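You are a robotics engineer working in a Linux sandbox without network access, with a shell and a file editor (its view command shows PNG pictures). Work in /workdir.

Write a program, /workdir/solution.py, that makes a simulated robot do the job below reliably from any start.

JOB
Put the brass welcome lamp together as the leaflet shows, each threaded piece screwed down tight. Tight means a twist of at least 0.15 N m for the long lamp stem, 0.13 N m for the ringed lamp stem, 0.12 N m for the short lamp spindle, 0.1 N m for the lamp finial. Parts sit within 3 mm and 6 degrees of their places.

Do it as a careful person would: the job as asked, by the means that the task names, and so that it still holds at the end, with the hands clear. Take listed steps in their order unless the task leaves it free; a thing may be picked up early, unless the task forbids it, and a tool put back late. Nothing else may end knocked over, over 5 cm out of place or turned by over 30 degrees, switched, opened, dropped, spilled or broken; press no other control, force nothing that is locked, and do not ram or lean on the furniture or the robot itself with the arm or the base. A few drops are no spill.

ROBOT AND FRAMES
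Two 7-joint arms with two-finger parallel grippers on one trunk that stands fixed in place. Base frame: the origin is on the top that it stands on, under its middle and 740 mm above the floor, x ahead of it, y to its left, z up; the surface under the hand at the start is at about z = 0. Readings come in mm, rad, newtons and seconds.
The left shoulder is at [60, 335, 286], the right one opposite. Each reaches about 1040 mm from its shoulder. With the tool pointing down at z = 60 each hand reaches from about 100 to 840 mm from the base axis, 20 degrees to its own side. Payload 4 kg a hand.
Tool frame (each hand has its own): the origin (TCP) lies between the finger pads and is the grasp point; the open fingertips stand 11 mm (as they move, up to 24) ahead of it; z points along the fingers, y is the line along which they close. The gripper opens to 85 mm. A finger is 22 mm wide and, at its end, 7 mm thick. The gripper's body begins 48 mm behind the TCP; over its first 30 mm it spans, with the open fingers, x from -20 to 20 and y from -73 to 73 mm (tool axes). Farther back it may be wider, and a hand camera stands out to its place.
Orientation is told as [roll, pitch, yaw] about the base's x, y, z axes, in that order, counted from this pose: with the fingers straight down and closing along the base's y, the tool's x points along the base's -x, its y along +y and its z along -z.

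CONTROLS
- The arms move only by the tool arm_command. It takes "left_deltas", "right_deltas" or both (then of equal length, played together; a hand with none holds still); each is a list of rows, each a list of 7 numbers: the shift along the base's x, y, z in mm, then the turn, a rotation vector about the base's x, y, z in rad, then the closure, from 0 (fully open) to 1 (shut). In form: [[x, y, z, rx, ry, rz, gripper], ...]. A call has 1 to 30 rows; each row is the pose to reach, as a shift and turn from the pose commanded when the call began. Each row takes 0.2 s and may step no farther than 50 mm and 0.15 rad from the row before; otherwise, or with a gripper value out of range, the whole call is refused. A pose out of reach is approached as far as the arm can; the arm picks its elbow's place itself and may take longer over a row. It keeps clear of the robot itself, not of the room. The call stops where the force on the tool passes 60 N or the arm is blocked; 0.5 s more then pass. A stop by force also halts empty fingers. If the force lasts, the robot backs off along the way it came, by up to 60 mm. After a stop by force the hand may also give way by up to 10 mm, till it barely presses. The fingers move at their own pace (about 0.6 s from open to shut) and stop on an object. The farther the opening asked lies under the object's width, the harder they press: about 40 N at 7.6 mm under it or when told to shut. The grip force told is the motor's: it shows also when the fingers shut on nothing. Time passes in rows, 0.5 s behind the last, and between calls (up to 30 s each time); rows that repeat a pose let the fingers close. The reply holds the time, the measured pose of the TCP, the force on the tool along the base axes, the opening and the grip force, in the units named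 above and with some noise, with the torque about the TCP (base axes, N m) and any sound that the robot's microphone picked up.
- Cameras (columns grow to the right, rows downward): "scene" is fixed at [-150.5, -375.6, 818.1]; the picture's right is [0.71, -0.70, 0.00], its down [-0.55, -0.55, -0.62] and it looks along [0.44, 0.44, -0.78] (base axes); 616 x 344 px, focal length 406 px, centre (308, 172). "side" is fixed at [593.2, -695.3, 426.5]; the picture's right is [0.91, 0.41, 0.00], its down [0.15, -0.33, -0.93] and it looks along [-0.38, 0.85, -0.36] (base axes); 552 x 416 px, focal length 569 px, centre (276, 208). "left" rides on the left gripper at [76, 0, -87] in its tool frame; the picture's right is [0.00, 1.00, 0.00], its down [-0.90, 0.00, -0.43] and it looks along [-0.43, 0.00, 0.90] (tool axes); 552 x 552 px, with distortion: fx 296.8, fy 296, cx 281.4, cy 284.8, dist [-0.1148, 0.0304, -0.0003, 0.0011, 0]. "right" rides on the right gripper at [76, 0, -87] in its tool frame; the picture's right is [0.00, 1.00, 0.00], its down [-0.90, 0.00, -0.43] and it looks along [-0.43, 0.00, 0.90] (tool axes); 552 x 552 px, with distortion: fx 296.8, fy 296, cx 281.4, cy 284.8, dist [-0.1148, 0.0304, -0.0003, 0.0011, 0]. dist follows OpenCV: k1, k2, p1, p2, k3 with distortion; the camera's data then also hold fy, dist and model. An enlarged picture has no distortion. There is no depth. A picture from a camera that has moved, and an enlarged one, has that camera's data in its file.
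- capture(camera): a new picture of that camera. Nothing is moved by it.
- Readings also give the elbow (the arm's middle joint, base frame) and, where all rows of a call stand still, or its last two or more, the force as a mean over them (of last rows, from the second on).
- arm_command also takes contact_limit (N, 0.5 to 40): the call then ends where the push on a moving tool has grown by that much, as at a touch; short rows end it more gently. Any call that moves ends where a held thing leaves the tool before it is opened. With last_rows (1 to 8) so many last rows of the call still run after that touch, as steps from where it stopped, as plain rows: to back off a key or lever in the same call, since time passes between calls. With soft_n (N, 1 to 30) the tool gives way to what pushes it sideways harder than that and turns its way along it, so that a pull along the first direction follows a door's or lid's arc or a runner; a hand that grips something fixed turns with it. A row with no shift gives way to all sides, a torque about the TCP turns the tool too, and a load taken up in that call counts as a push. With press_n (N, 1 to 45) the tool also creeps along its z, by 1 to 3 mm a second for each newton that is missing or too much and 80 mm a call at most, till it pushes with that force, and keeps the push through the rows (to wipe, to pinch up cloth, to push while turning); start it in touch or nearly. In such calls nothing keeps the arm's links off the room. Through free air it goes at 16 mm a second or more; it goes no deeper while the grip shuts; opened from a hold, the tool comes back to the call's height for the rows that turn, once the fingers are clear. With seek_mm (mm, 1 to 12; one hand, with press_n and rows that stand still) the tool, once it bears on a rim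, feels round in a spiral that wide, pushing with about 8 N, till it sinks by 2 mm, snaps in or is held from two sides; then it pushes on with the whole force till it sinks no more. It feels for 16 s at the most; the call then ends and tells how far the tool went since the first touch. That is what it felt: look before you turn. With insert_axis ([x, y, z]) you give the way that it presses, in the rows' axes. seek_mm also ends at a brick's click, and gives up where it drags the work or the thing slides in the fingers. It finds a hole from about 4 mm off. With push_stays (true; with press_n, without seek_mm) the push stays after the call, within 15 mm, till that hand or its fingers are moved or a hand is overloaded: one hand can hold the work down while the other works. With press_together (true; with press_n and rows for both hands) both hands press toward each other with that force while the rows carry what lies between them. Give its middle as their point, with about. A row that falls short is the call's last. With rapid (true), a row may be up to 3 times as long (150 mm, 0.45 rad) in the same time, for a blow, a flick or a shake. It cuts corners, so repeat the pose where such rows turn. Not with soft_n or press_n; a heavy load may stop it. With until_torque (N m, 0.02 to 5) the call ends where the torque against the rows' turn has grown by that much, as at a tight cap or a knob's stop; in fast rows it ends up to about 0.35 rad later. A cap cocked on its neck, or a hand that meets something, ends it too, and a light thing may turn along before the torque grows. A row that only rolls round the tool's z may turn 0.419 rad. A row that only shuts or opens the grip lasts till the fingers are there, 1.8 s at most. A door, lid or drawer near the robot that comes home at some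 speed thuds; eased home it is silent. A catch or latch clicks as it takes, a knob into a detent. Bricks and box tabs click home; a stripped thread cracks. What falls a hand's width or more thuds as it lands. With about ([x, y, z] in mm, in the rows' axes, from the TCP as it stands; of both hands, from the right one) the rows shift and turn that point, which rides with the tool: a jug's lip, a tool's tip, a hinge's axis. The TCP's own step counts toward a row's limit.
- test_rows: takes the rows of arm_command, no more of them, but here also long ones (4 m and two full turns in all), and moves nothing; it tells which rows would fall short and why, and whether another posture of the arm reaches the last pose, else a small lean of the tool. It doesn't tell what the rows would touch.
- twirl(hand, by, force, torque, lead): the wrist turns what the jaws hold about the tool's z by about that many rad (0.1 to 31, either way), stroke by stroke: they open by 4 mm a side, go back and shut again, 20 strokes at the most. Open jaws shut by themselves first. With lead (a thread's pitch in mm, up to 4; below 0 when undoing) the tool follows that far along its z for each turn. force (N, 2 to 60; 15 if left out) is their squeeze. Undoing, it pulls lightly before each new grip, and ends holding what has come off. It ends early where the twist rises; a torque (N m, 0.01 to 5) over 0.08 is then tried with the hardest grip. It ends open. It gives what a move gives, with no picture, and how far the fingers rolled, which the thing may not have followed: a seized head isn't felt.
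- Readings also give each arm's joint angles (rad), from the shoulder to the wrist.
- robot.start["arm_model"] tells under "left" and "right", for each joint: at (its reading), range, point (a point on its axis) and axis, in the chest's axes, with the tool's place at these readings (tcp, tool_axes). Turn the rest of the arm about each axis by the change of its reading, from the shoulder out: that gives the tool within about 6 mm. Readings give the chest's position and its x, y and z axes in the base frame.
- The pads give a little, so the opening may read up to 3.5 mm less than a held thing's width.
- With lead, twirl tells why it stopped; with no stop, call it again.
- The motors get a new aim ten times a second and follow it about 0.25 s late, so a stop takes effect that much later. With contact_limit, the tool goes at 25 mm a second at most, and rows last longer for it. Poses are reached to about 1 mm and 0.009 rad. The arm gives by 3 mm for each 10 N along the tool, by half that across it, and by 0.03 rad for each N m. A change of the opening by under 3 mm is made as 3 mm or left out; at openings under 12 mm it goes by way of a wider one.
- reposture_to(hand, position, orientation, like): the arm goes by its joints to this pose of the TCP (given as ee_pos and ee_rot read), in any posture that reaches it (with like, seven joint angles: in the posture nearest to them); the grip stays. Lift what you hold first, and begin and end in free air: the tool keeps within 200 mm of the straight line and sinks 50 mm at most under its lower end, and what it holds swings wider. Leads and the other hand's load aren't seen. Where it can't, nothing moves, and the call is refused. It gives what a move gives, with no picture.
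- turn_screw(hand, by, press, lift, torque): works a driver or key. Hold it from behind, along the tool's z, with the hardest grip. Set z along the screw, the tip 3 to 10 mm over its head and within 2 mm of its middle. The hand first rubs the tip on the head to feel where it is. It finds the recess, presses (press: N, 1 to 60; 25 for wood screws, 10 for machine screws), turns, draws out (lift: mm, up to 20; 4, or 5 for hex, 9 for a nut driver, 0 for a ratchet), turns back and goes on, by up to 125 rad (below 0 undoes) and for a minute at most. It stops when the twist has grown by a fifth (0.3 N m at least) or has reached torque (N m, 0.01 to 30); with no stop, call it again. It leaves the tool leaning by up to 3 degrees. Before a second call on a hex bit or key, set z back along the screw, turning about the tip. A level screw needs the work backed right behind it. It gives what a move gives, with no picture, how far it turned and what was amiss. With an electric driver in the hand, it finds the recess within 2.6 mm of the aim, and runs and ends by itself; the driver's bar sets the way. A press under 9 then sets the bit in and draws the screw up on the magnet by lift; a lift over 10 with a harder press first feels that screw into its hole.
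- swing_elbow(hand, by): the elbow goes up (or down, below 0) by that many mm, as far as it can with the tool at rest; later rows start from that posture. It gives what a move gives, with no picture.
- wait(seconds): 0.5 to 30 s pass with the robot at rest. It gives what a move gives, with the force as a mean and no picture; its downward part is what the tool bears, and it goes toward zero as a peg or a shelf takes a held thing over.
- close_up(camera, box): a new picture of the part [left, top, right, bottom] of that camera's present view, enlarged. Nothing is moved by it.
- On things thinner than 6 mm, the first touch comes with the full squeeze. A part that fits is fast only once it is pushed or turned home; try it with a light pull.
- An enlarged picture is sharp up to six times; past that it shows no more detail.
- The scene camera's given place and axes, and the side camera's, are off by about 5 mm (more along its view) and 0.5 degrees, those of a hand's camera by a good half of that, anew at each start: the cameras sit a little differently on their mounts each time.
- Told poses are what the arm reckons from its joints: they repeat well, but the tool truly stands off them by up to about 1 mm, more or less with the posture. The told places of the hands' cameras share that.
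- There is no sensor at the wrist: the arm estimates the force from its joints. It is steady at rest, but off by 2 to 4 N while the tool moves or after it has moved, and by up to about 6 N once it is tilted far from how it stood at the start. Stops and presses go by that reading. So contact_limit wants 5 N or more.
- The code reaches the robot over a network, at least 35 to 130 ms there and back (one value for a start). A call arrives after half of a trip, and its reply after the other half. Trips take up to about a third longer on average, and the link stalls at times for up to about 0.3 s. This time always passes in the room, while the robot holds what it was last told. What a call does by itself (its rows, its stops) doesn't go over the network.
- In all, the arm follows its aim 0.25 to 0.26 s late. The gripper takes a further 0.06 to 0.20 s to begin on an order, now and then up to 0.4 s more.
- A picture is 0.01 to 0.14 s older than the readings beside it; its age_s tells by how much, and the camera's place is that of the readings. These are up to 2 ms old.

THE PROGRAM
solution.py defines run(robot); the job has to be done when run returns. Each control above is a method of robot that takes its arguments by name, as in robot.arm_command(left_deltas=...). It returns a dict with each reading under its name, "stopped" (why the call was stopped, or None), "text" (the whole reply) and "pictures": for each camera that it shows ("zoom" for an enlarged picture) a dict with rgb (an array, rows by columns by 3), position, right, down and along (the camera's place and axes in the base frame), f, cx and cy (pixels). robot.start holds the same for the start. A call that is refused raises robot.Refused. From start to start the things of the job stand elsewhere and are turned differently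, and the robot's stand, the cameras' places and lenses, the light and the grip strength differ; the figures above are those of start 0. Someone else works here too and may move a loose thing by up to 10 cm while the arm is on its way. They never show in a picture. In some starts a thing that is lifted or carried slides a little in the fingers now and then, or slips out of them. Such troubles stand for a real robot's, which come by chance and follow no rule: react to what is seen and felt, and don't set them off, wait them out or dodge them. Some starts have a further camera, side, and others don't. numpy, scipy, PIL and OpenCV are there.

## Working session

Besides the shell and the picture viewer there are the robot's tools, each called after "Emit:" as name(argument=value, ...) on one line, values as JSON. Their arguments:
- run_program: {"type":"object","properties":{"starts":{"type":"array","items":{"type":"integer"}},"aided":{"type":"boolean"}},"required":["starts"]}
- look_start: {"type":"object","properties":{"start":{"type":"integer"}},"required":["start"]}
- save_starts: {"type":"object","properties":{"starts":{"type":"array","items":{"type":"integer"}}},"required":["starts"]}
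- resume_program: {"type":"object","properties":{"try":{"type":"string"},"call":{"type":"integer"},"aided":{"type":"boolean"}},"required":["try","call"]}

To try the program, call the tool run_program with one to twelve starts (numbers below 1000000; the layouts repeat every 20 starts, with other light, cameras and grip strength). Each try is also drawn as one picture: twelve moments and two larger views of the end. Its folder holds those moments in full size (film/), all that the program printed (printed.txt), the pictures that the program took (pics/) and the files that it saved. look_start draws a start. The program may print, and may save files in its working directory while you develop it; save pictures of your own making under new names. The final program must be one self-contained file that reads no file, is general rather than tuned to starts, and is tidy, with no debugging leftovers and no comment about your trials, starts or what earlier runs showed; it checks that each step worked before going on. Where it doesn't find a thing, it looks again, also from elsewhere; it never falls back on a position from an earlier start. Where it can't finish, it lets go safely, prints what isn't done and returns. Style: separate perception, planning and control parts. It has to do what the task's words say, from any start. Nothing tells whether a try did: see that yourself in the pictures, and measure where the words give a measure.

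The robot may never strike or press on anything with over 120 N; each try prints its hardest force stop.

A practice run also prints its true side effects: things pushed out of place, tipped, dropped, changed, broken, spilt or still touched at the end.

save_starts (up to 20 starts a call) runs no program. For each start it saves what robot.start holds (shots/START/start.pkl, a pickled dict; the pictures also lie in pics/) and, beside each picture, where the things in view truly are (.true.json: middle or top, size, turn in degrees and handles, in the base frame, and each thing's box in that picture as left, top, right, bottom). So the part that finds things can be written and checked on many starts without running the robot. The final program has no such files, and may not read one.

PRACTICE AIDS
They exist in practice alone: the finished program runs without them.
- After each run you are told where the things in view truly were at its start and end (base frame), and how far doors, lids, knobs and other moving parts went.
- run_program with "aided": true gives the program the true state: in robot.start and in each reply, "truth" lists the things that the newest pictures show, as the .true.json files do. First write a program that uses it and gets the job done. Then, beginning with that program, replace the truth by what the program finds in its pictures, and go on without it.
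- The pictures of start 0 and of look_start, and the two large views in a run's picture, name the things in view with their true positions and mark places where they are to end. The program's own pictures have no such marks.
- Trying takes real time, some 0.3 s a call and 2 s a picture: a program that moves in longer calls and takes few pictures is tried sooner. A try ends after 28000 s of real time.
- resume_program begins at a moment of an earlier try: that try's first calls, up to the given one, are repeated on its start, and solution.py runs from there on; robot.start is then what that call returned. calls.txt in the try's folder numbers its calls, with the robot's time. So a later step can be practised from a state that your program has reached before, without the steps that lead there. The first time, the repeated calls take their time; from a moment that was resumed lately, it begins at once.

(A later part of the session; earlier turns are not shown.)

```bash
cd /workdir; cat src/a_head.py src/f_arm.py
```

```text
"""Puts the brass welcome lamp together with a two-armed robot.

The file has four parts: the lamp's pieces as the leaflet shows them, perception (outlines in the
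hand cameras), planning (reach and clearance) and control (the arms and the steps of the job).
Lengths are in mm, angles in rad, and places in the robot's base frame.
"""
import copy
import math
from dataclasses import dataclass, field, replace
from functools import lru_cache
from itertools import islice, product

import cv2
import numpy as np
from scipy.ndimage import map_coordinates, maximum_filter
from scipy.spatial.transform import Rotation

UP = np.array([0.0, 0.0, 1.0])


class Trouble(Exception):
    """A step did not work out; the text says how."""


class Drop(Trouble):
    """A piece has left the hand."""

    def __init__(self, load):
        super().__init__(f"the {load.piece.name} has slipped out of the hand")
        self.load = load


def wrap(angle):
    return (angle + math.pi) % (2 * math.pi) - math.pi


def turn(vector):
    """The rotation matrix of a rotation vector."""
    return cv2.Rodrigues(np.asarray(vector, float))[0]


def heading(angle):
    return np.array([math.cos(angle), math.sin(angle), 0.0])


def at_height(point, z):
    return np.array([point[0], point[1], z], float)


def gap(a, b):
    """The distance between two places as seen from above."""
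    return math.hypot(a[0] - b[0], a[1] - b[1])


@dataclass(frozen=True)
class Pose:
    """A frame: its origin, and its axes as columns."""
    origin: np.ndarray
    axes: np.ndarray = field(default_factory=lambda: np.eye(3))

    @property
    def lean(self):
        """The angle between its z axis and the vertical."""
        return math.acos(min(abs(self.axes[2, 2]), 1.0))

    def apply(self, points):
        return np.asarray(points, float) @ self.axes.T + self.origin

    def local(self, points):
        return (np.asarray(points, float) - self.origin) @ self.axes

    def inverse(self):
        return Pose(-self.origin @ self.axes, self.axes.T)

    def shifted(self, shift):
        return Pose(self.origin + shift, self.axes)

    def __matmul__(self, other):
        return Pose(self.apply(other.origin), self.axes @ other.axes)


def nudge(values):
    """The pose of a shift and a rotation vector."""
    return Pose(np.array(values[:3], float), turn(values[3:]))


# --------------------------------------------------------------------------------------------------
# The lamp's pieces
# --------------------------------------------------------------------------------------------------

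@dataclass(frozen=True, eq=False)
class Piece:
    """A turned brass piece. Its profile runs from the bottom up as (radius, height) pairs."""
    name: str
    profile: tuple
    shoulder: float         # height of the face that the next piece sits on
    grip_width: float
    waist: float            # height at which the pads bear on it
    lead: float = 0.0       # pitch of the thread that it is screwed onto; 0 if it only slips on
    twist: float = 0.0      # N m from which it counts as tight
    spouts: float = 0.0     # how far its five spouts stand out from the rim
    reversible: bool = False

    @property
    def radius(self):
        return max(r for r, _ in self.profile) + self.spouts

    @property
    def height(self):
        return max(z for _, z in self.profile)


FOOT = Piece("lamp foot",
             ((54.1, 0), (54.7, 6.2), (46, 9), (35, 19), (19, 27), (14.6, 30), (14.6, 35), (4.9, 35), (4.9, 58.5),
              (3.8, 60)),
             35, 10, 49)
DISH = Piece("lamp drip dish",
             ((14.5, 0), (57.2, 7.7), (58.2, 10.8), (14.5, 4), (14.5, 16)),
             16, 29, 16.5)
LONG_STEM = Piece("long lamp stem",
                  ((15.8, 0), (15.9, 5.9), (8.5, 17.6), (14.8, 25.3), (14.9, 42.1), (7.8, 50.5), (12.9, 55.2),
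                   (12.7, 59), (3.9, 59), (3.9, 78.5), (3.1, 80)),
                  59, 29.6, 30, lead=1.5, twist=0.15)
WIDE_COLLAR = Piece("wide lamp collar",
                    ((6, 0), (24.9, 1.3), (25.1, 10.5), (6, 12)),
                    12, 50, 8, reversible=True)
RINGED_STEM = Piece("ringed lamp stem",
                    ((13.6, 0), (13.9, 4.9), (9.8, 13.9), (12.7, 17.1), (12.8, 29.3), (8, 32), (8, 35), (12.8, 38.5),
                     (12.7, 48), (3, 48), (3, 78.8), (2.2, 80)),
                    48, 26, 28, lead=1.25, twist=0.13)
BOWL = Piece("lamp oil bowl",
             ((25, 0), (43.1, 15.7), (43.1, 16.2), (11.5, 4), (11.5, 23)),
             23, 24, 19, spouts=11)
SPINDLE = Piece("short lamp spindle",
                ((11.9, 0), (11.8, 15.9), (7, 21), (7, 24), (9.8, 26.7), (10.1, 29), (2.45, 29), (2.5, 47.8), (1.6, 49)),
                29, 24, 15, lead=1.0, twist=0.12)
SMALL_COLLAR = Piece("small lamp collar",
                     ((4, 0), (17.9, 1.4), (18, 9.5), (4, 11)),
                     11, 36, 8, reversible=True)
FINIAL = Piece("lamp finial",
               ((10.9, 0), (10.9, 14), (6.9, 17.8), (11.6, 25.1), (10.9, 32), (1.1, 47)),
               47, 23.5, 15, lead=0.8, twist=0.10)
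PIECES = (FOOT, DISH, LONG_STEM, WIDE_COLLAR, RINGED_STEM, BOWL, SPINDLE, SMALL_COLLAR, FINIAL)


def seat_height(piece):
    """The height of the piece's bottom in the finished lamp."""
    return float(sum(lower.shoulder for lower in PIECES[:PIECES.index(piece)]))


RING_ANGLES = np.linspace(0, 2 * math.pi, 120, endpoint=False)


@lru_cache(maxsize=None)
def piece_rings(piece):
    """The circles of the piece's profile in its own frame: rings by angles by xyz."""
    r, z = np.array(piece.profile, float).T
    radii = r[:, None] + piece.spouts * np.outer(r > r.max() - 1, np.maximum(np.cos(5 * RING_ANGLES), 0) ** 2)
    return np.stack([radii * np.cos(RING_ANGLES), radii * np.sin(RING_ANGLES), z[:, None] + 0 * radii], -1)


@dataclass(frozen=True)
class Body:
    """A piece in a pose; the origin is the middle of its bottom."""
    piece: Piece
    pose: Pose

    @property
    def origin(self):
        return self.pose.origin

    @property
    def waist(self):
        return self.pose.apply(self.piece.waist * UP)

    def rings(self):
        return self.pose.apply(piece_rings(self.piece))


@dataclass(frozen=True)
class Thing:
    """What rests on the table as one: a loose piece, or the lamp as far as it is built."""
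    pieces: tuple           # from the bottom up
    pose: Pose = Pose(np.zeros(3))

    @property
    def place(self):
        return self.pose.origin

    @property
    def bodies(self):
        seats = np.cumsum([0] + [piece.shoulder for piece in self.pieces[:-1]])
        return [Body(piece, self.pose @ Pose(seat * UP)) for piece, seat in zip(self.pieces, seats)]

    @property
    def top(self):
        return self.bodies[-1]

    @property
    def height(self):
        """Of its highest point over the table."""
        return max(body.rings()[..., 2].max() for body in self.bodies)

    @property
    def upright(self):
        return self.pose.axes[2, 2] > math.cos(0.05) and abs(self.place[2]) < 2.5

    def moved(self, values):
        """The thing shifted, and turned about its origin by a rotation vector."""
        return Thing(self.pieces, Pose(self.place + values[:3], turn(values[3:6]) @ self.pose.axes))

    def readings(self):
        """The poses that look like this one, the more upright first: a collar is alike on both faces."""
        piece = self.pieces[0]
        flipped = Thing(self.pieces, self.pose @ Pose(piece.height * UP, turn((math.pi, 0, 0))))
        return sorted([self, flipped] if piece.reversible else [self], key=lambda thing: -thing.pose.axes[2, 2])

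    def standing(self, place=None):
        """The thing upright on the table: at the place, or under where its top is."""
        place = self.top.pose.apply(self.pieces[-1].height * UP) if place is None else place
        spin = math.atan2(self.pose.axes[1, 0], self.pose.axes[0, 0])
        return Thing(self.pieces, Pose(at_height(place, 0), turn(spin * UP)))


# --------------------------------------------------------------------------------------------------
# Control: one arm
# --------------------------------------------------------------------------------------------------

EMPTY_OPENING = 2.0         # the fingers have shut on nothing


class Arm:
    """One arm with its gripper and its camera."""

    def __init__(self, robot, side):
        self.robot, self.side = robot, side
        self.calibrated = False
        self.closure = 0.0
        self.held = None                # a Body in the tool frame
        self.reading = robot.start
        self.aim, self.aim_readings = self.pose, 1
        self.camera = Camera.of(robot.start["pictures"][side])
        self.mount = self.pose.inverse() @ self.camera.pose

    def read(self, name):
        return self.reading[f"{self.side}_{name}"]

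    @property
    def pose(self):
        axes = Rotation.from_euler("xyz", self.read("ee_rot")).as_matrix() @ TOOL_DOWN
        return Pose(np.array(self.read("ee_pos"), float), axes)

    @property
    def opening(self):
        return float(self.read("grip_width"))

    @property
    def joints(self):
        return np.array(self.read("joint angles"), float)

    @property
    def roll(self):
        """The hand's roll, in the turn that the wrist joint is really in."""
        by_joint = math.pi - SIDES[self.side] * self.joints[6]
        return by_joint + wrap(roll_and_lean(self.side, self.aim)[0] - by_joint)

    @property
    def contorted(self):
        """Whether the elbow has swung aside, or the forearm is twisted."""
        return abs(self.joints[2]) > 0.6 or abs(self.joints[4]) > 1.0

    @property
    def load(self):
        return Body(self.held.piece, self.pose @ self.held.pose) if self.held else None

    @property
    def doubt(self):
        """How far the height and the lean of a standing thing may seem off in this arm's pictures."""
        return (0.5, 0.002) if self.calibrated else (4.0, 0.012)

    def _note(self, reply, aim=None):
        """Takes a reply's readings. The aim is known as the running mean of the poses reached."""
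        self.reading = reply
        if aim is None or np.linalg.norm(self.pose.origin - aim.origin) > 4:
            self.aim, self.aim_readings = self.pose, 1
            return reply
        self.aim_readings = min(self.aim_readings + 1, 8)
        self.aim = Pose(aim.origin + (self.pose.origin - aim.origin) / self.aim_readings,
                        turn(turn_between(aim, self.pose) / self.aim_readings) @ aim.axes)
        return reply

    def _rows(self, poses):
        """The poses as shifts and turns from the aim; the turns run on past half a circle."""
        rows, last = [], np.zeros(3)
        for pose in poses:
            short = turn_between(self.aim, pose)
            long = short * (1 - 2 * math.pi / max(np.linalg.norm(short), 1e-6))
            last = min(short, long, key=lambda vector: np.linalg.norm(vector - last))
            rows.append([*(pose.origin - self.aim.origin).tolist(), *last.tolist(), self.closure])
        return rows

    def _outcome(self, reply, goal):
        """Takes the reply to a move. Tells why the move stopped short of its goal, if it did."""
        stopped = reply["stopped"] or ("out of reach" if "out of reach" in reply["text"] else None)
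        self._note(reply, None if stopped else goal)
        if self.held and (self.opening < EMPTY_OPENING or "left the tool" in (stopped or "")):
            load, self.held = self.load, None
            raise Drop(load)
        return stopped

    def _command(self, poses, **options):
        return self._outcome(self.robot.arm_command(**{f"{self.side}_deltas": self._rows(poses)}, **options), poses[-1])

    def _paced(self, legs):
        return [row for leg in legs for row in paced(leg, 30.0 if self.held else 45.0)] + [legs[-1][-1]]

    def follow(self, *legs):
        """Runs through each leg's poses, slowing down between the legs."""
        rows = self._paced(legs)
        while rows:
            turned = np.cumsum([np.linalg.norm(turn_between(a, b)) for a, b in zip([self.aim] + rows, rows[:30])])
            count = int(np.searchsorted(turned, 3.0))
            stopped = self._command(rows[:count])
            if stopped:
                raise Trouble(f"the {self.side} arm stopped on its way: {stopped}")
            rows = rows[count:]

    def move(self, goal):
        self.follow([self.aim, goal])

    def rise(self, z):
        """Lifts the hand straight up to that height, or as far as it goes."""
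        if z > self.aim.origin[2] + 1:
            self._command(self._paced([[self.aim, Pose(at_height(self.aim.origin, z), self.aim.axes)]])[:30])

    def can_follow(self, *legs):
        rows = self._paced(legs)
        chosen = rows[::-math.ceil(len(rows) / 28)][::-1]
        return "fall short" not in self.robot.test_rows(**{f"{self.side}_deltas": self._rows(chosen)})["text"]

    def settle(self, goal, slack=0.25):
        """Brings the tool to the goal's x and y more closely than a plain move does."""
        self.move(goal)
        for _ in range(4):
            error = at_height(self.pose.origin - goal.origin, 0)
            if np.linalg.norm(error) < slack:
                break
            self.move(self.aim.shifted(-0.6 * error))

    def feel_to(self, goal, limit, step=4.0):
        """Goes straight to the goal unless it touches something first. Tells whether it touched."""
        while True:
            start = self.aim.origin
            count = max(1, math.ceil(np.linalg.norm(goal.origin - start) / step))
            poses = [Pose(start + (goal.origin - start) * (k + 1) / count, goal.axes) for k in range(min(count, 30))]
            if self._command(poses, contact_limit=limit):
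                return True
            if count <= 30:
                return False

    def set_opening(self, opening):
        self.closure = float(np.clip(1 - opening / FULL_OPENING, 0, 1))
        self._command([self.aim] * 2)

    def grip(self, body):
        """Shuts the fingers on the body. Tells whether they have met something as wide as it is."""
        self.set_opening(0)
        if abs(self.opening - body.piece.grip_width + 0.8) < 3:
            pose = self.pose.inverse() @ body.pose
            self.held = Body(body.piece, pose.shifted((0, -self.pose.local(body.waist)[1], 0)))
        return self.held is not None

    def lower_load(self, lowest, expected, limit):
        """Lowers the load until it is borne, pushing once more if that is above the expected height."""
        for _ in range(2):
            borne = self.feel_to(self.aim.shifted((lowest - self.load.origin[2]) * UP), limit, 2.0)
            if self.load.origin[2] < expected:
                break
        return borne

    def release(self, piece):
        """Opens the fingers round the piece."""
        self.held = None
        self.set_opening(piece.grip_width + FINGER_PLAY)

    def let_go(self):
        """Releases the load and draws the hand back from it."""
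        if self.held:
            back = 42 - self.held.rings()[..., 2].min()
            self.release(self.held.piece)
            self.move(self.aim.shifted(-back * self.aim.axes[:, 2]))

    def go_by_joints(self, pose, joints):
        """Goes to the pose in the posture nearest to the joint angles. Tells whether it got there."""
        orientation = Rotation.from_matrix(pose.axes @ TOOL_DOWN).as_euler("xyz")
        try:
            reply = self.robot.reposture_to(hand=self.side, position=pose.origin.tolist(),
                                            orientation=orientation.tolist(), like=joints.tolist())
        except self.robot.Refused:
            return False
        return not self._outcome(reply, None)

    def twirl(self, angle, lead, torque):
        """Screws what is between the fingers down, or up. Tells how far they rolled and why they stopped."""
        self.held = None
        reply = self._note(self.robot.twirl(hand=self.side, by=angle, force=15 if angle > 0 else 40,
                                            torque=torque, lead=math.copysign(lead, angle)))
        self.closure = float(np.clip(1 - self.opening / FULL_OPENING, 0, 1))
        return abs(reply["fingers rolled"]), reply["stopped"] or ""

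    def look(self):
        picture = self.robot.capture(camera=self.side)["pictures"][self.side]
        return View(picture, self.pose, self.opening, self.mount, self.load)

    def look_closely(self, bodies, margin=8.0, past_load=True):
        """An enlarged picture of where the bodies are thought to be."""
        camera = self.camera.at(self.pose @ self.mount)
        pixels = np.vstack([camera.project(body.rings()).reshape(-1, 2) for body in bodies])
        low, high = np.clip(pixels.min(0), 0, PICTURE_SIZE), np.clip(pixels.max(0), 0, PICTURE_SIZE)
        half = int(np.clip((high - low).max() / 2 + margin * camera.pixels_per_mm(bodies[-1].origin), 46, 276))
        column, row = np.clip((low + high) / 2, half, PICTURE_SIZE - half).astype(int).tolist()
        reply = self.robot.close_up(camera=self.side, box=[column - half, row - half, column + half, row + half])
        return View(reply["pictures"]["zoom"], self.pose, self.opening, self.mount, self.load if past_load else None)
```

```bash
cd /workdir; cat src/d_plan.py src/g_bench.py
```

```text
# --------------------------------------------------------------------------------------------------
# Planning
# --------------------------------------------------------------------------------------------------

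SIDES = {"left": 1, "right": -1}
TOOL_DOWN = np.diag([-1.0, 1.0, -1.0])
UPPER_ARM, FOREARM, WRIST_TO_TOOL = 420.8, 314.3, 309.6
FULL_OPENING = 85.0
TOP_HEIGHT = 350.0          # of the grasp point: the hand and its load pass over anything there
HEADROOM = 22.0             # between the hand with its load and what it passes over


def shoulder(side):
    return np.array([60.0, 330.0 * SIDES[side], 286.0])


def bearing(side, point):
    """The direction in which the point lies from that side's shoulder."""
    return math.atan2(point[1] - shoulder(side)[1], point[0] - shoulder(side)[0])


def tool_pose(side, position, roll=math.pi, tilt=0.0):
    """The hand pointing down at a position, tilted about the line along which it closes.

    Roll counts from the arm's direction: at pi the camera faces away from the shoulder and the
    wrist is in the middle of its range.
    """
    yaw = bearing(side, position) + roll
    return Pose(np.array(position, float), turn(yaw * UP) @ turn((0, tilt, 0)) @ TOOL_DOWN)


def lean_of(axis):
    """The rotation vector that tips the vertical into the given direction."""
    hinge = np.cross(UP, axis) + (1e-9, 0, 0)
    return hinge * math.atan2(np.linalg.norm(hinge), axis[2]) / np.linalg.norm(hinge)


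def roll_and_lean(side, pose):
    lean = lean_of(-pose.axes[:, 2])
    level = turn(-lean) @ pose.axes @ TOOL_DOWN
    return (math.atan2(level[1, 0], level[0, 0]) - bearing(side, pose.origin)) % (2 * math.pi), lean


def wrist_of(pose):
    return pose.apply((0, 0, -WRIST_TO_TOOL))


def link_axes(twist, bend):
    return turn(twist * UP) @ turn((0, bend, 0))


def arm_pose(side, joints):
    """The tool's pose at the joint angles."""
    twists = SIDES[side] * np.array(joints[::2]) * (-1, 1, 1, 1)
    pose = Pose(shoulder(side))
    for twist, bend, length in zip(twists, joints[1::2], (UPPER_ARM, FOREARM, WRIST_TO_TOOL)):
        axes = pose.axes @ link_axes(twist, bend)
        pose = Pose(pose.origin + length * axes[:, 2], axes)
    return Pose(pose.origin, pose.axes @ link_axes(twists[3] + math.pi, 0))


def arm_joints(side, pose):
    """The joint angles for a pose, with the elbow straight above the arm and the forearm twisted least."""
    wrist, sign = wrist_of(pose), SIDES[side]
    direction, out, up = bearing(side, wrist), gap(wrist, shoulder(side)), wrist[2] - shoulder(side)[2]
    elbow = math.acos(np.clip((out ** 2 + up ** 2 - UPPER_ARM ** 2 - FOREARM ** 2) / (2 * UPPER_ARM * FOREARM), -1, 1))
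    pitch = math.atan2(out, up) - math.atan2(FOREARM * math.sin(elbow), UPPER_ARM + FOREARM * math.cos(elbow))
    hand = link_axes(direction, pitch + elbow).T @ pose.axes
    twist = wrap(2 * math.atan2(hand[1, 2], hand[0, 2])) / 2
    hand = turn(-twist * UP) @ hand
    bend, spin = math.atan2(hand[0, 2], hand[2, 2]), math.atan2(-hand[1, 0], -hand[1, 1])
    return np.array([-sign * direction, pitch, 0.0, elbow, sign * twist, bend, sign * spin])


def reach_margin(side, pose):
    """By how much the pose lies within what the arm reaches with ease, and can rise from; below 0 it doesn't."""
    wrist = wrist_of(pose)
    out, up = gap(wrist, shoulder(side)), wrist[2] - shoulder(side)[2]
    across = -SIDES[side] * min(pose.origin[1], wrist[1], key=lambda y: SIDES[side] * y)
    return min(math.hypot(out, max(up, 0)) - 256, 715 - math.hypot(out, up), out - 150, 260 - across)


def sweep(side, start, end, start_roll=None):
    """Close-set poses from start to end, on a curve round the shoulder, within the wrist's range."""
    (roll, lean), (end_roll, end_lean) = roll_and_lean(side, start), roll_and_lean(side, end)
    firsts, lasts = (np.array([gap(pose.origin, shoulder(side)), bearing(side, pose.origin), pose.origin[2], r, *tip])
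                     for pose, r, tip in ((start, roll if start_roll is None else start_roll, lean),
                                          (end, end_roll, end_lean)))
    count = 2 + int(gap(start.origin, end.origin) / 15 + abs(lasts[3] - firsts[3]) / 0.15)
    poses = []
    for radius, direction, z, roll, *lean in np.linspace(firsts, lasts, count):
        position = at_height(shoulder(side) + radius * heading(direction), z)
        poses.append(Pose(position, turn(lean) @ tool_pose(side, position, roll).axes))
    return poses


def turn_between(first, second):
    return Rotation.from_matrix(second.axes @ first.axes.T).as_rotvec()


def paced(poses, step):
    """The rows for a way through the poses that sets off and arrives gently."""
    pairs = list(zip(poses, poses[1:]))
    efforts = np.cumsum([0] + [max(np.linalg.norm(b.origin - a.origin) / step,
                                   np.linalg.norm(turn_between(a, b)) / 0.14, 1e-6) for a, b in pairs])
    if efforts[-1] < 1e-3:
        return []
    times = np.linspace(0, 1, math.ceil(4 / 3 * efforts[-1]) + 1)[1:]
    shares = (2 * np.minimum(times, 0.25) ** 2 + np.clip(times - 0.25, 0, 0.5)
              + 0.125 - 2 * np.minimum(1 - times, 0.25) ** 2) * 4 / 3
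    rows = []
    for index in np.interp(shares * efforts[-1], efforts, np.arange(len(poses))):
        whole = min(int(index), len(pairs) - 1)
        (a, b), part = pairs[whole], index - whole
        rows.append(Pose(a.origin + part * (b.origin - a.origin), turn(part * turn_between(a, b)) @ a.axes))
    return rows


def hand_points(opening, held=None):
    """Points in the tool frame all over the outside of the hand, the wrist and what it holds."""
    camera_parts = ((66, 97, -14, 14, -118, -80), (35, 78, -45, 45, -165, -138), (-55, -25, -18, 18, -120, -82))
    points = [(x, y, z) for x0, x1, y0, y1, z0, z1 in hand_boxes(opening) + camera_parts
              for x in np.linspace(x0, x1, 3) for y in np.linspace(y0, y1, int((y1 - y0) / 15) + 2) for z in (z0, z1)]
    points += [radius * heading(angle) + z * UP for angle in RING_ANGLES[::8]
               for radius, z in ((38, -78), (38, -145), (37, -200), (55, -250), (55, -310))]
    if held:
        points += list(held.rings()[:, ::6].reshape(-1, 3))
    return np.array(points, float)


class Room:
    """The free space over the table, with the given things standing in it."""

    LAYER = 10.0

    def __init__(self, heights, things):
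        heights = heights.astype(np.float32)
        circle = np.array([heading(angle) for angle in RING_ANGLES])
        blocks = [rings[lower:lower + 2].reshape(-1, 3) for thing in things
                  for rings in map(Body.rings, thing.bodies) for lower in range(len(rings) - 1)]
        blocks += [at_height(shoulder(side), 345) + 50 * circle for side in SIDES] + [1000 * UP + 35 * circle]
        known = np.zeros_like(heights)
        for block in sorted(blocks, key=lambda block: block[:, 2].max()):
            fill_hull(known, ((block[:, :2] - MAP_CORNER) / CELL)[:, ::-1], block[:, 2].max())
        heights = np.maximum(heights, known)
        self.distances = np.stack([cv2.distanceTransform((heights <= z).astype(np.uint8), cv2.DIST_L2, 5)
                                   for z in np.arange(0, 360, self.LAYER)])

    def clearance(self, points):
        """How far the points (along the last axis but one) stay from all that reaches up to them."""
        layers = np.clip((points[..., 2] - 4) // self.LAYER, 0, len(self.distances) - 1).astype(int)
        cells = np.round((points[..., :2] - MAP_CORNER) / CELL).astype(int)
        cells = np.clip(cells, 0, np.array(self.distances.shape[1:]) - 1)
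        return self.distances[layers, cells[..., 0], cells[..., 1]].min(-1) * CELL - CELL / 2

    def route(self, side, start, goal, points, start_roll):
        """Three legs from start to goal: up, across like a string drawn over what is between, down."""
        poses = sweep(side, start, goal, start_roll)
        lifts = np.arange(0, TOP_HEIGHT + 1, 10.0)
        needed = []
        for pose in poses:
            tried = Pose(at_height(pose.origin, -HEADROOM), pose.axes).apply(points) + lifts[:, None, None] * UP
            room = self.clearance(tried)
            clear = (room >= min(20, room[-1])) & (tried[..., 2].min(1) > 0)
            needed.append(max(lifts[np.argmax(clear)], pose.origin[2]))
        needed = maximum_filter(np.array(needed), 3, mode="nearest")
        taut = needed.copy()
        for first in range(len(poses)):
            for last in range(first + 2, len(poses)):
                chord = np.linspace(needed[first], needed[last], last - first + 1)
                taut[first:last + 1] = np.maximum(taut[first:last + 1], chord)
        across = [Pose(at_height(pose.origin, z), pose.axes) for pose, z in zip(poses, taut)]
        return [start, across[0]], across, [across[-1], goal]

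    def swing(self, side, joints, goal, points):
        """The stages (pose, joint angles) of the straight way by the joints to the goal; none if it isn't clear."""
        last = arm_joints(side, goal)
        swept = np.array([arm_pose(side, each).apply(points) for each in np.linspace(joints, last, 40)]) - HEADROOM * UP
        if swept[..., 2].min() < 0 or self.clearance(swept).min() < 8:
            return []
        between = np.linspace(joints, last, 2 + int(np.abs(last - joints).max() / 0.6))[1:-1]
        return [(arm_pose(side, each), each) for each in between] + [(goal, last)]


ROLLS = math.pi + np.arange(-9, 10) * math.pi / 12
TILTS = (0.0, 0.17, -0.17, 0.3, -0.3, 0.45, -0.45, 0.6, -0.6, 0.75, -0.75, 0.9, 1.05, 1.2, 1.4)
MOST_LEAN = 1.05            # of the hand near the table
FINGER_PLAY = 18.0          # how much wider than a piece the fingers open round it
PAD_MIDDLE = 12.0           # ahead of the grasp point
TIP_GAP = 1.7               # between the fingertips and what a piece stands on


@dataclass(frozen=True)
class Grasp:
    """A way to take a piece: the hand's axes, which are tilted against the piece's own axis."""
    side: str
    axes: np.ndarray
    tilt: float

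    def pose(self, body):
        """The tool's pose with the pads at the piece's waist, or as near as the fingertips allow."""
        pose = Pose(body.waist - PAD_MIDDLE * self.axes[:, 2], self.axes)
        width = body.piece.grip_width
        tips = [(x, side * y, fingertip_reach(width)) for x in (-11, 11) for side in (-1, 1)
                for y in (width / 2, (width + FINGER_PLAY) / 2 + 7)]
        too_deep = max(TIP_GAP, body.piece.waist - 11.5) - body.pose.local(pose.apply(tips))[:, 2].min()
        pose = pose.shifted(max(too_deep, 0) * body.pose.axes[:, 2])
        return pose.shifted(max(TIP_GAP - pose.apply(tips)[:, 2].min(), 0) * UP)

    def viewpoint(self, body):
        """Where the hand stops short of the piece to look at it."""
        pose = self.pose(body)
        back = max(42 - pose.local(body.rings())[..., 2].min(), 45)
        return pose.shifted(-back * self.axes[:, 2])


def comfortable(side, pose):
    """Whether the arm takes the pose with its wrist well within range and its elbow not out to the side."""
    *_, bend, spin = np.abs(arm_joints(side, pose))
    outward = SIDES[side] * wrist_of(pose)[1] - max(SIDES[side] * pose.origin[1], 300)
    return reach_margin(side, pose) > 0 and bend < 1.6 and spin < 2.5 and outward < 40


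def ranked_grasps(room, side, body, tilts=(0.0,), least=4.0, most_strain=3.3):
    """The grasps in reach that leave the hand that much room, the most comfortable first."""
    points = hand_points(body.piece.grip_width + FINGER_PLAY)
    tipped = lean_of(body.pose.axes[:, 2])
    level_roll = math.atan2(-tipped[0], tipped[1]) - bearing(side, body.waist)
    ranked = []
    for tilt, roll in product(tilts, level_roll + RING_ANGLES[::5]):
        grasp = Grasp(side, turn(tipped) @ tool_pose(side, body.waist, roll, tilt).axes, tilt)
        if grasp.axes[2, 2] > -math.cos(MOST_LEAN + 0.01):
            continue
        pose, viewpoint = grasp.pose(body), grasp.viewpoint(body)
        across, _, ahead = pose.local(body.waist)
        on_pads = abs(across) < 8.5 and ahead < fingertip_reach(body.piece.grip_width) - 2.5
        off_table = pose.apply(points[points[:, 2] < -40])[:, 2].min() > 8
        strain = np.abs(arm_joints(side, pose)[4::2]).sum()
        if on_pads and off_table and strain < most_strain and comfortable(side, pose) and comfortable(side, viewpoint):
            clearance = min(room.clearance(each.apply(points)) for each in (pose, viewpoint))
            if clearance >= least:
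                awkwardness = 4 * strain + 30 * (tilt ** 2 + pose.lean ** 2) + 40 * abs(grasp.axes[2, 1])
                ranked.append((min(clearance, 22) - awkwardness, grasp))
    return [grasp for _, grasp in sorted(ranked, key=lambda entry: -entry[0])]


def building_room(room, side, place):
    """How much room the hand has to put the lamp together at the place; below 0 it can't."""
    def grip(piece):
        return at_height(place, seat_height(piece) + piece.waist + PAD_MIDDLE)

    points = hand_points(50)
    reach = min(reach_margin(side, tool_pose(side, position)) for position in (grip(DISH), grip(FINIAL) + 45 * UP))
    return min(reach, min(room.clearance(tool_pose(side, grip(LONG_STEM), roll).apply(points))
                          for roll in RING_ANGLES[::10]) - 5)


def places_near(point):
    """Places on the table in front of the robot, the nearest to the point first."""
    places = np.array([(x, y, 0.0) for x in np.arange(160, 561, 20) for y in np.arange(-420, 421, 20)])
    return places[np.argsort(np.linalg.norm(places - at_height(point, 0), axis=1))]


def viewpoints(room, side, place, offsets, rolls, points):
    """Level poses, where there is room, that have the place at one of the offsets in the tool frame."""
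    for offset, roll in product(offsets, rolls):
        axes = tool_pose(side, place, roll).axes
        pose = Pose(at_height(place, 0) - axes @ offset, axes)
        in_range = abs(roll_and_lean(side, pose)[0] - math.pi) < 2.5
        if in_range and reach_margin(side, pose) > 0 and room.clearance(pose.apply(points) - 8 * UP) > 10:
            yield pose


def orbit(room, side, place, offsets):
    """Viewpoints on three sides of a place, for each of the offsets; higher up where there is no room."""
    points = hand_points(FULL_OPENING)
    return [pose for roll, offset in product((math.pi - 1.8, math.pi, math.pi + 1.8), offsets)
            for pose in islice(viewpoints(room, side, place, [offset + lift * UP for lift in (0, 60, 120, 180)],
                                          roll + np.array([0, 0.3, -0.3]), points), 1)]


def carrying_pose(side, held, place, roll):
    """The tool's pose with the held piece's bottom at the place, as upright as the hand can hold it."""
    level = tool_pose(side, place, roll).axes
    lean = lean_of(level @ held.pose.axes[:, 2])
    axes = turn(-lean * MOST_LEAN / max(np.linalg.norm(lean), MOST_LEAN)) @ level
    return Pose(np.array(place, float) - axes @ held.origin, axes)


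# --------------------------------------------------------------------------------------------------
# Control: getting about and looking
# --------------------------------------------------------------------------------------------------

PARKING = (290.0, 400.0, 400.0)     # for the left hand; the right one's is its mirror image
SURVEY = ((180, 160), (300, 330), (430, 200), (530, 60))
FURTHER_SURVEY = ((300, 40), (200, -40), (420, -20), (480, 360), (230, 450), (300, 180))


def mirrored(side, point):
    return np.array([point[0], SIDES[side] * point[1], point[2]], float)


def parking_pose(side):
    return tool_pose(side, mirrored(side, PARKING))


class Bench:
    """The two arms, what is known of the table, and the ways to find out more."""

    def __init__(self, robot):
        self.arms = {side: Arm(robot, side) for side in SIDES}
        self.active = None
        self.heights = np.full(CELLS.shape[:2], UNSEEN_HEIGHT)
        self.things = {}                # as last seen, by their lowest piece
        self.missing = set(PIECES)      # those that have yet to be found, or found again

    @property
    def lamp(self):
        return self.things[FOOT]

    @property
    def known(self):
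        return [thing for key, thing in self.things.items() if key not in self.missing]

    @property
    def laden(self):
        return bool(self.active and self.active.held)

    def room(self, *without):
        return Room(self.heights, [thing for key, thing in self.things.items() if key not in without])

    def found(self, thing):
        self.things[thing.pieces[0]] = thing
        self.missing.discard(thing.pieces[0])

    def lose(self, key, why):
        self.missing.add(key)
        return Trouble(f"the {key.name} {why}")

    def get_ready(self):
        for arm in self.arms.values():
            arm.rise(380)
        for side in sorted(SIDES, key=lambda side: -SIDES[side] * self.arms[side].aim.origin[1]):
            self.straighten(self.arms[side])

    def glide(self, arm, goal, room):
        """Goes to the goal along a route over what is in the way. Tells whether the arm could."""
        legs = room.route(arm.side, arm.aim, goal, hand_points(arm.opening, arm.held), arm.roll)
        possible = arm.can_follow(*legs)
        if possible:
            arm.follow(*legs)
        return possible

    def swing(self, arm, goal, room):
        """Goes to over the goal by the joints, which keeps the posture in hand, and then down."""
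        for z in np.arange(goal.origin[2], TOP_HEIGHT + 100, 30):
            arm.rise(z)
            over = Pose(at_height(goal.origin, z), goal.axes)
            stages = room.swing(arm.side, arm.joints, over, hand_points(arm.opening, arm.held))
            if stages:
                arrived = all(arm.go_by_joints(*stage) for stage in stages) and arm.can_follow([arm.aim, goal])
                if arrived:
                    arm.move(goal)
                return arrived
        return False

    def travel(self, arm, goals):
        """Goes to the first of the goals that the arm can get to, and tells its index (or None)."""
        room = self.room()
        for index, goal in enumerate(goals):
            way = self.swing if arm.contorted or max(arm.aim.lean, goal.lean) > 0.35 else self.glide
            if way(arm, goal, room):
                return index
        return None

    def straighten(self, arm):
        """Takes an arm that is high up to its parking place, with the elbow straight above it."""
        parking = parking_pose(arm.side)
        if not (arm.go_by_joints(parking, arm_joints(arm.side, parking)) or self.swing(arm, parking, self.room())):
            raise Trouble(f"the {arm.side} arm cannot be taken out of the way")

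    def park(self):
        """Takes the working arm out of the way."""
        if self.active:
            if self.travel(self.active, [parking_pose(self.active.side)]) is None:
                self.active.rise(TOP_HEIGHT)
            self.straighten(self.active)
            self.active = None

    def use(self, side):
        """The arm of that side, with the other one out of its way."""
        if self.active is not self.arms[side]:
            self.park()
            self.active = self.arms[side]
        return self.active

    def spot(self, arm, key, reach=8.0):
        """Measures anew where a thing rests that is in view of the arm's camera."""
        expected = self.things[key]
        view = arm.look_closely(expected.bodies, reach + 4)
        thing, fit = locate([view], expected, arm.doubt, reach)
        if not fit.good:
            raise self.lose(key, "is not where it was")
        self.found(thing.standing() if expected.upright else thing)
        return view

    def calibrate(self, side):
        """Finds how a hand's camera truly sits, by looking at one thing from all sides."""
        arm, room = self.use(side), self.room()

        def stations(thing):
            low = max(thing.height + 50, 115)
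            return orbit(room, side, thing.place, np.array([(76, 0, low), (-10, 0, low), (20, 0, min(low + 130, 380))]))

        def merit(thing):
            comfort = min(reach_margin(side, tool_pose(side, thing.place + 115 * UP)), gap(thing.place, (0, 0)) - 130, 90)
            return len(stations(thing)) + comfort / 30 + 1.5 * (thing.pieces == (FOOT,)) + thing.pieces[0].radius / 50

        arm.set_opening(FULL_OPENING)
        for target in sorted((thing for thing in self.known if thing.upright), key=merit, reverse=True):
            key, views = target.pieces[0], []
            for pose in stations(target):
                if self.travel(arm, [pose]) is not None:
                    views.append(self.spot(arm, key, 14.0))
            if len(views) >= 7:
                mount, thing, fit = find_mount(views, arm.mount, self.things[key])
                if fit.support > 0.5:
                    arm.mount, arm.calibrated = mount, True
                    return self.found(thing)
        raise Trouble(f"the {side} camera could not be calibrated")

    def ready_arm(self, side):
        if not self.arms[side].calibrated:
            self.calibrate(side)
        return self.use(side)

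    def recognise(self, arm, guesses):
        """Takes a closer look, and notes the one of the guessed things that is clearly there."""
        keys = [thing.pieces[0] for thing in guesses]
        close = arm.look_closely([body for thing in guesses for body in thing.bodies], 12.0)
        close = close.without([thing for thing in self.known if thing.pieces[0] not in keys])
        (thing, fit), *others = sorted((locate([close], guess, arm.doubt) for guess in guesses),
                                       key=lambda entry: -entry[1].support)
        clear = fit.good and fit.support > 0.6 and all(other.support < fit.support - 0.15 for _, other in others)
        if clear:
            self.found(thing.standing())
        return clear

    def look_around(self, arm):
        """Looks for standing things. Tells the wide view, and the places of brass that is none of them."""
        wide = arm.look()
        for thing in [thing for key, thing in self.things.items() if key in self.missing and thing.upright]:
            if brass_share(wide, thing) > 0.6:
                self.recognise(arm, [thing])
        candidates = [self.things.get(key, Thing((key,))).standing() for key in PIECES
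                      if key in self.things or key in self.missing]
        rest, strays = wide.without(self.known), []
        for patch, place in brass_patches(rest):
            laid = sorted((lay_over(rest, patch, thing) for thing in candidates), key=lambda entry: -entry[1])
            guesses = [thing for thing, share in laid if share > max(0.55, laid[0][1] - 0.2)]
            if not (guesses and self.recognise(arm, guesses)):
                strays.append(place)
        return wide, strays

    def study(self, place):
        """Looks from several sides at brass that doesn't stand like a piece, to see if one has fallen there."""
        room = self.room()
        plans = {side: orbit(room, side, place, np.array([(76, 0, 130), (10, 0, 130)])) for side in SIDES}
        side = max(SIDES, key=lambda side: len(plans[side]) + 2.5 * (self.arms[side] is self.active))
        if len(plans[side]) < 2:
            return
        arm, views = self.ready_arm(side), []
        arm.set_opening(FULL_OPENING)
        for pose in plans[side]:
            if self.travel(arm, [pose]) is not None:
                views.append(arm.look_closely([Body(FOOT, Pose(at_height(place, 0)))], 12.0).without(self.known))
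        pieces = [key for key in self.missing if len(self.things.get(key, Thing((key,))).pieces) == 1]
        thing = identify(views, place, pieces) if len(views) > 1 else None
        if thing:
            thing = thing.readings()[0]
            self.found(thing.standing() if thing.upright else thing)

    def lookouts(self, whole_table):
        """The hands and their places for a search: over where things were lost, then all over."""
        sides = sorted(SIDES, key=lambda side: self.arms[side] is not self.active)[:1 if self.laden else 2]
        lost = [thing.place for key, thing in self.things.items() if key in self.missing]
        near = [(side, at_height(place - back * heading(bearing(side, place)), 320))
                for side, place, back in product(sides, [] if whole_table else lost[:3], (30, -50))]
        far = [(side, mirrored(side, (x, y, TOP_HEIGHT)))
               for spots, order in ((SURVEY, sides), (FURTHER_SURVEY, sides[::-1])) for side in order for x, y in spots]
        poses = [(side, tool_pose(side, position, math.pi - bearing(side, position))) for side, position in near + far]
        return [(side, pose) for side, pose in poses if reach_margin(side, pose) > 0]

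    def search(self, whole_table=False):
        """Looks from above until all missing things are found, and maps the table on the way."""
        least = 2 * len(SURVEY) if whole_table else 0
        views, studied = [], []
        for side, pose in self.lookouts(whole_table):
            if not self.missing and len(views) >= least:
                break
            if self.travel(self.use(side), [pose]) is None:
                continue
            wide, strays = self.look_around(self.active)
            views.append(wide)
            if len(views) >= least:
                self.heights = np.minimum.reduce([self.heights] + [free_heights(view, self.known) for view in views[-max(least, 1):]])
                bare = Room(self.heights, [])
                lost = [thing.place for key, thing in self.things.items() if key in self.missing]
                for place in sorted(strays, key=lambda place: min((gap(place, old) for old in lost), default=0)):
                    new = bare.clearance(at_height(place, 0)[None]) > 4 and all(gap(place, old) > 25 for old in studied)
                    if self.missing and new and not self.laden:
                        studied.append(place)
                        self.study(place)
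```

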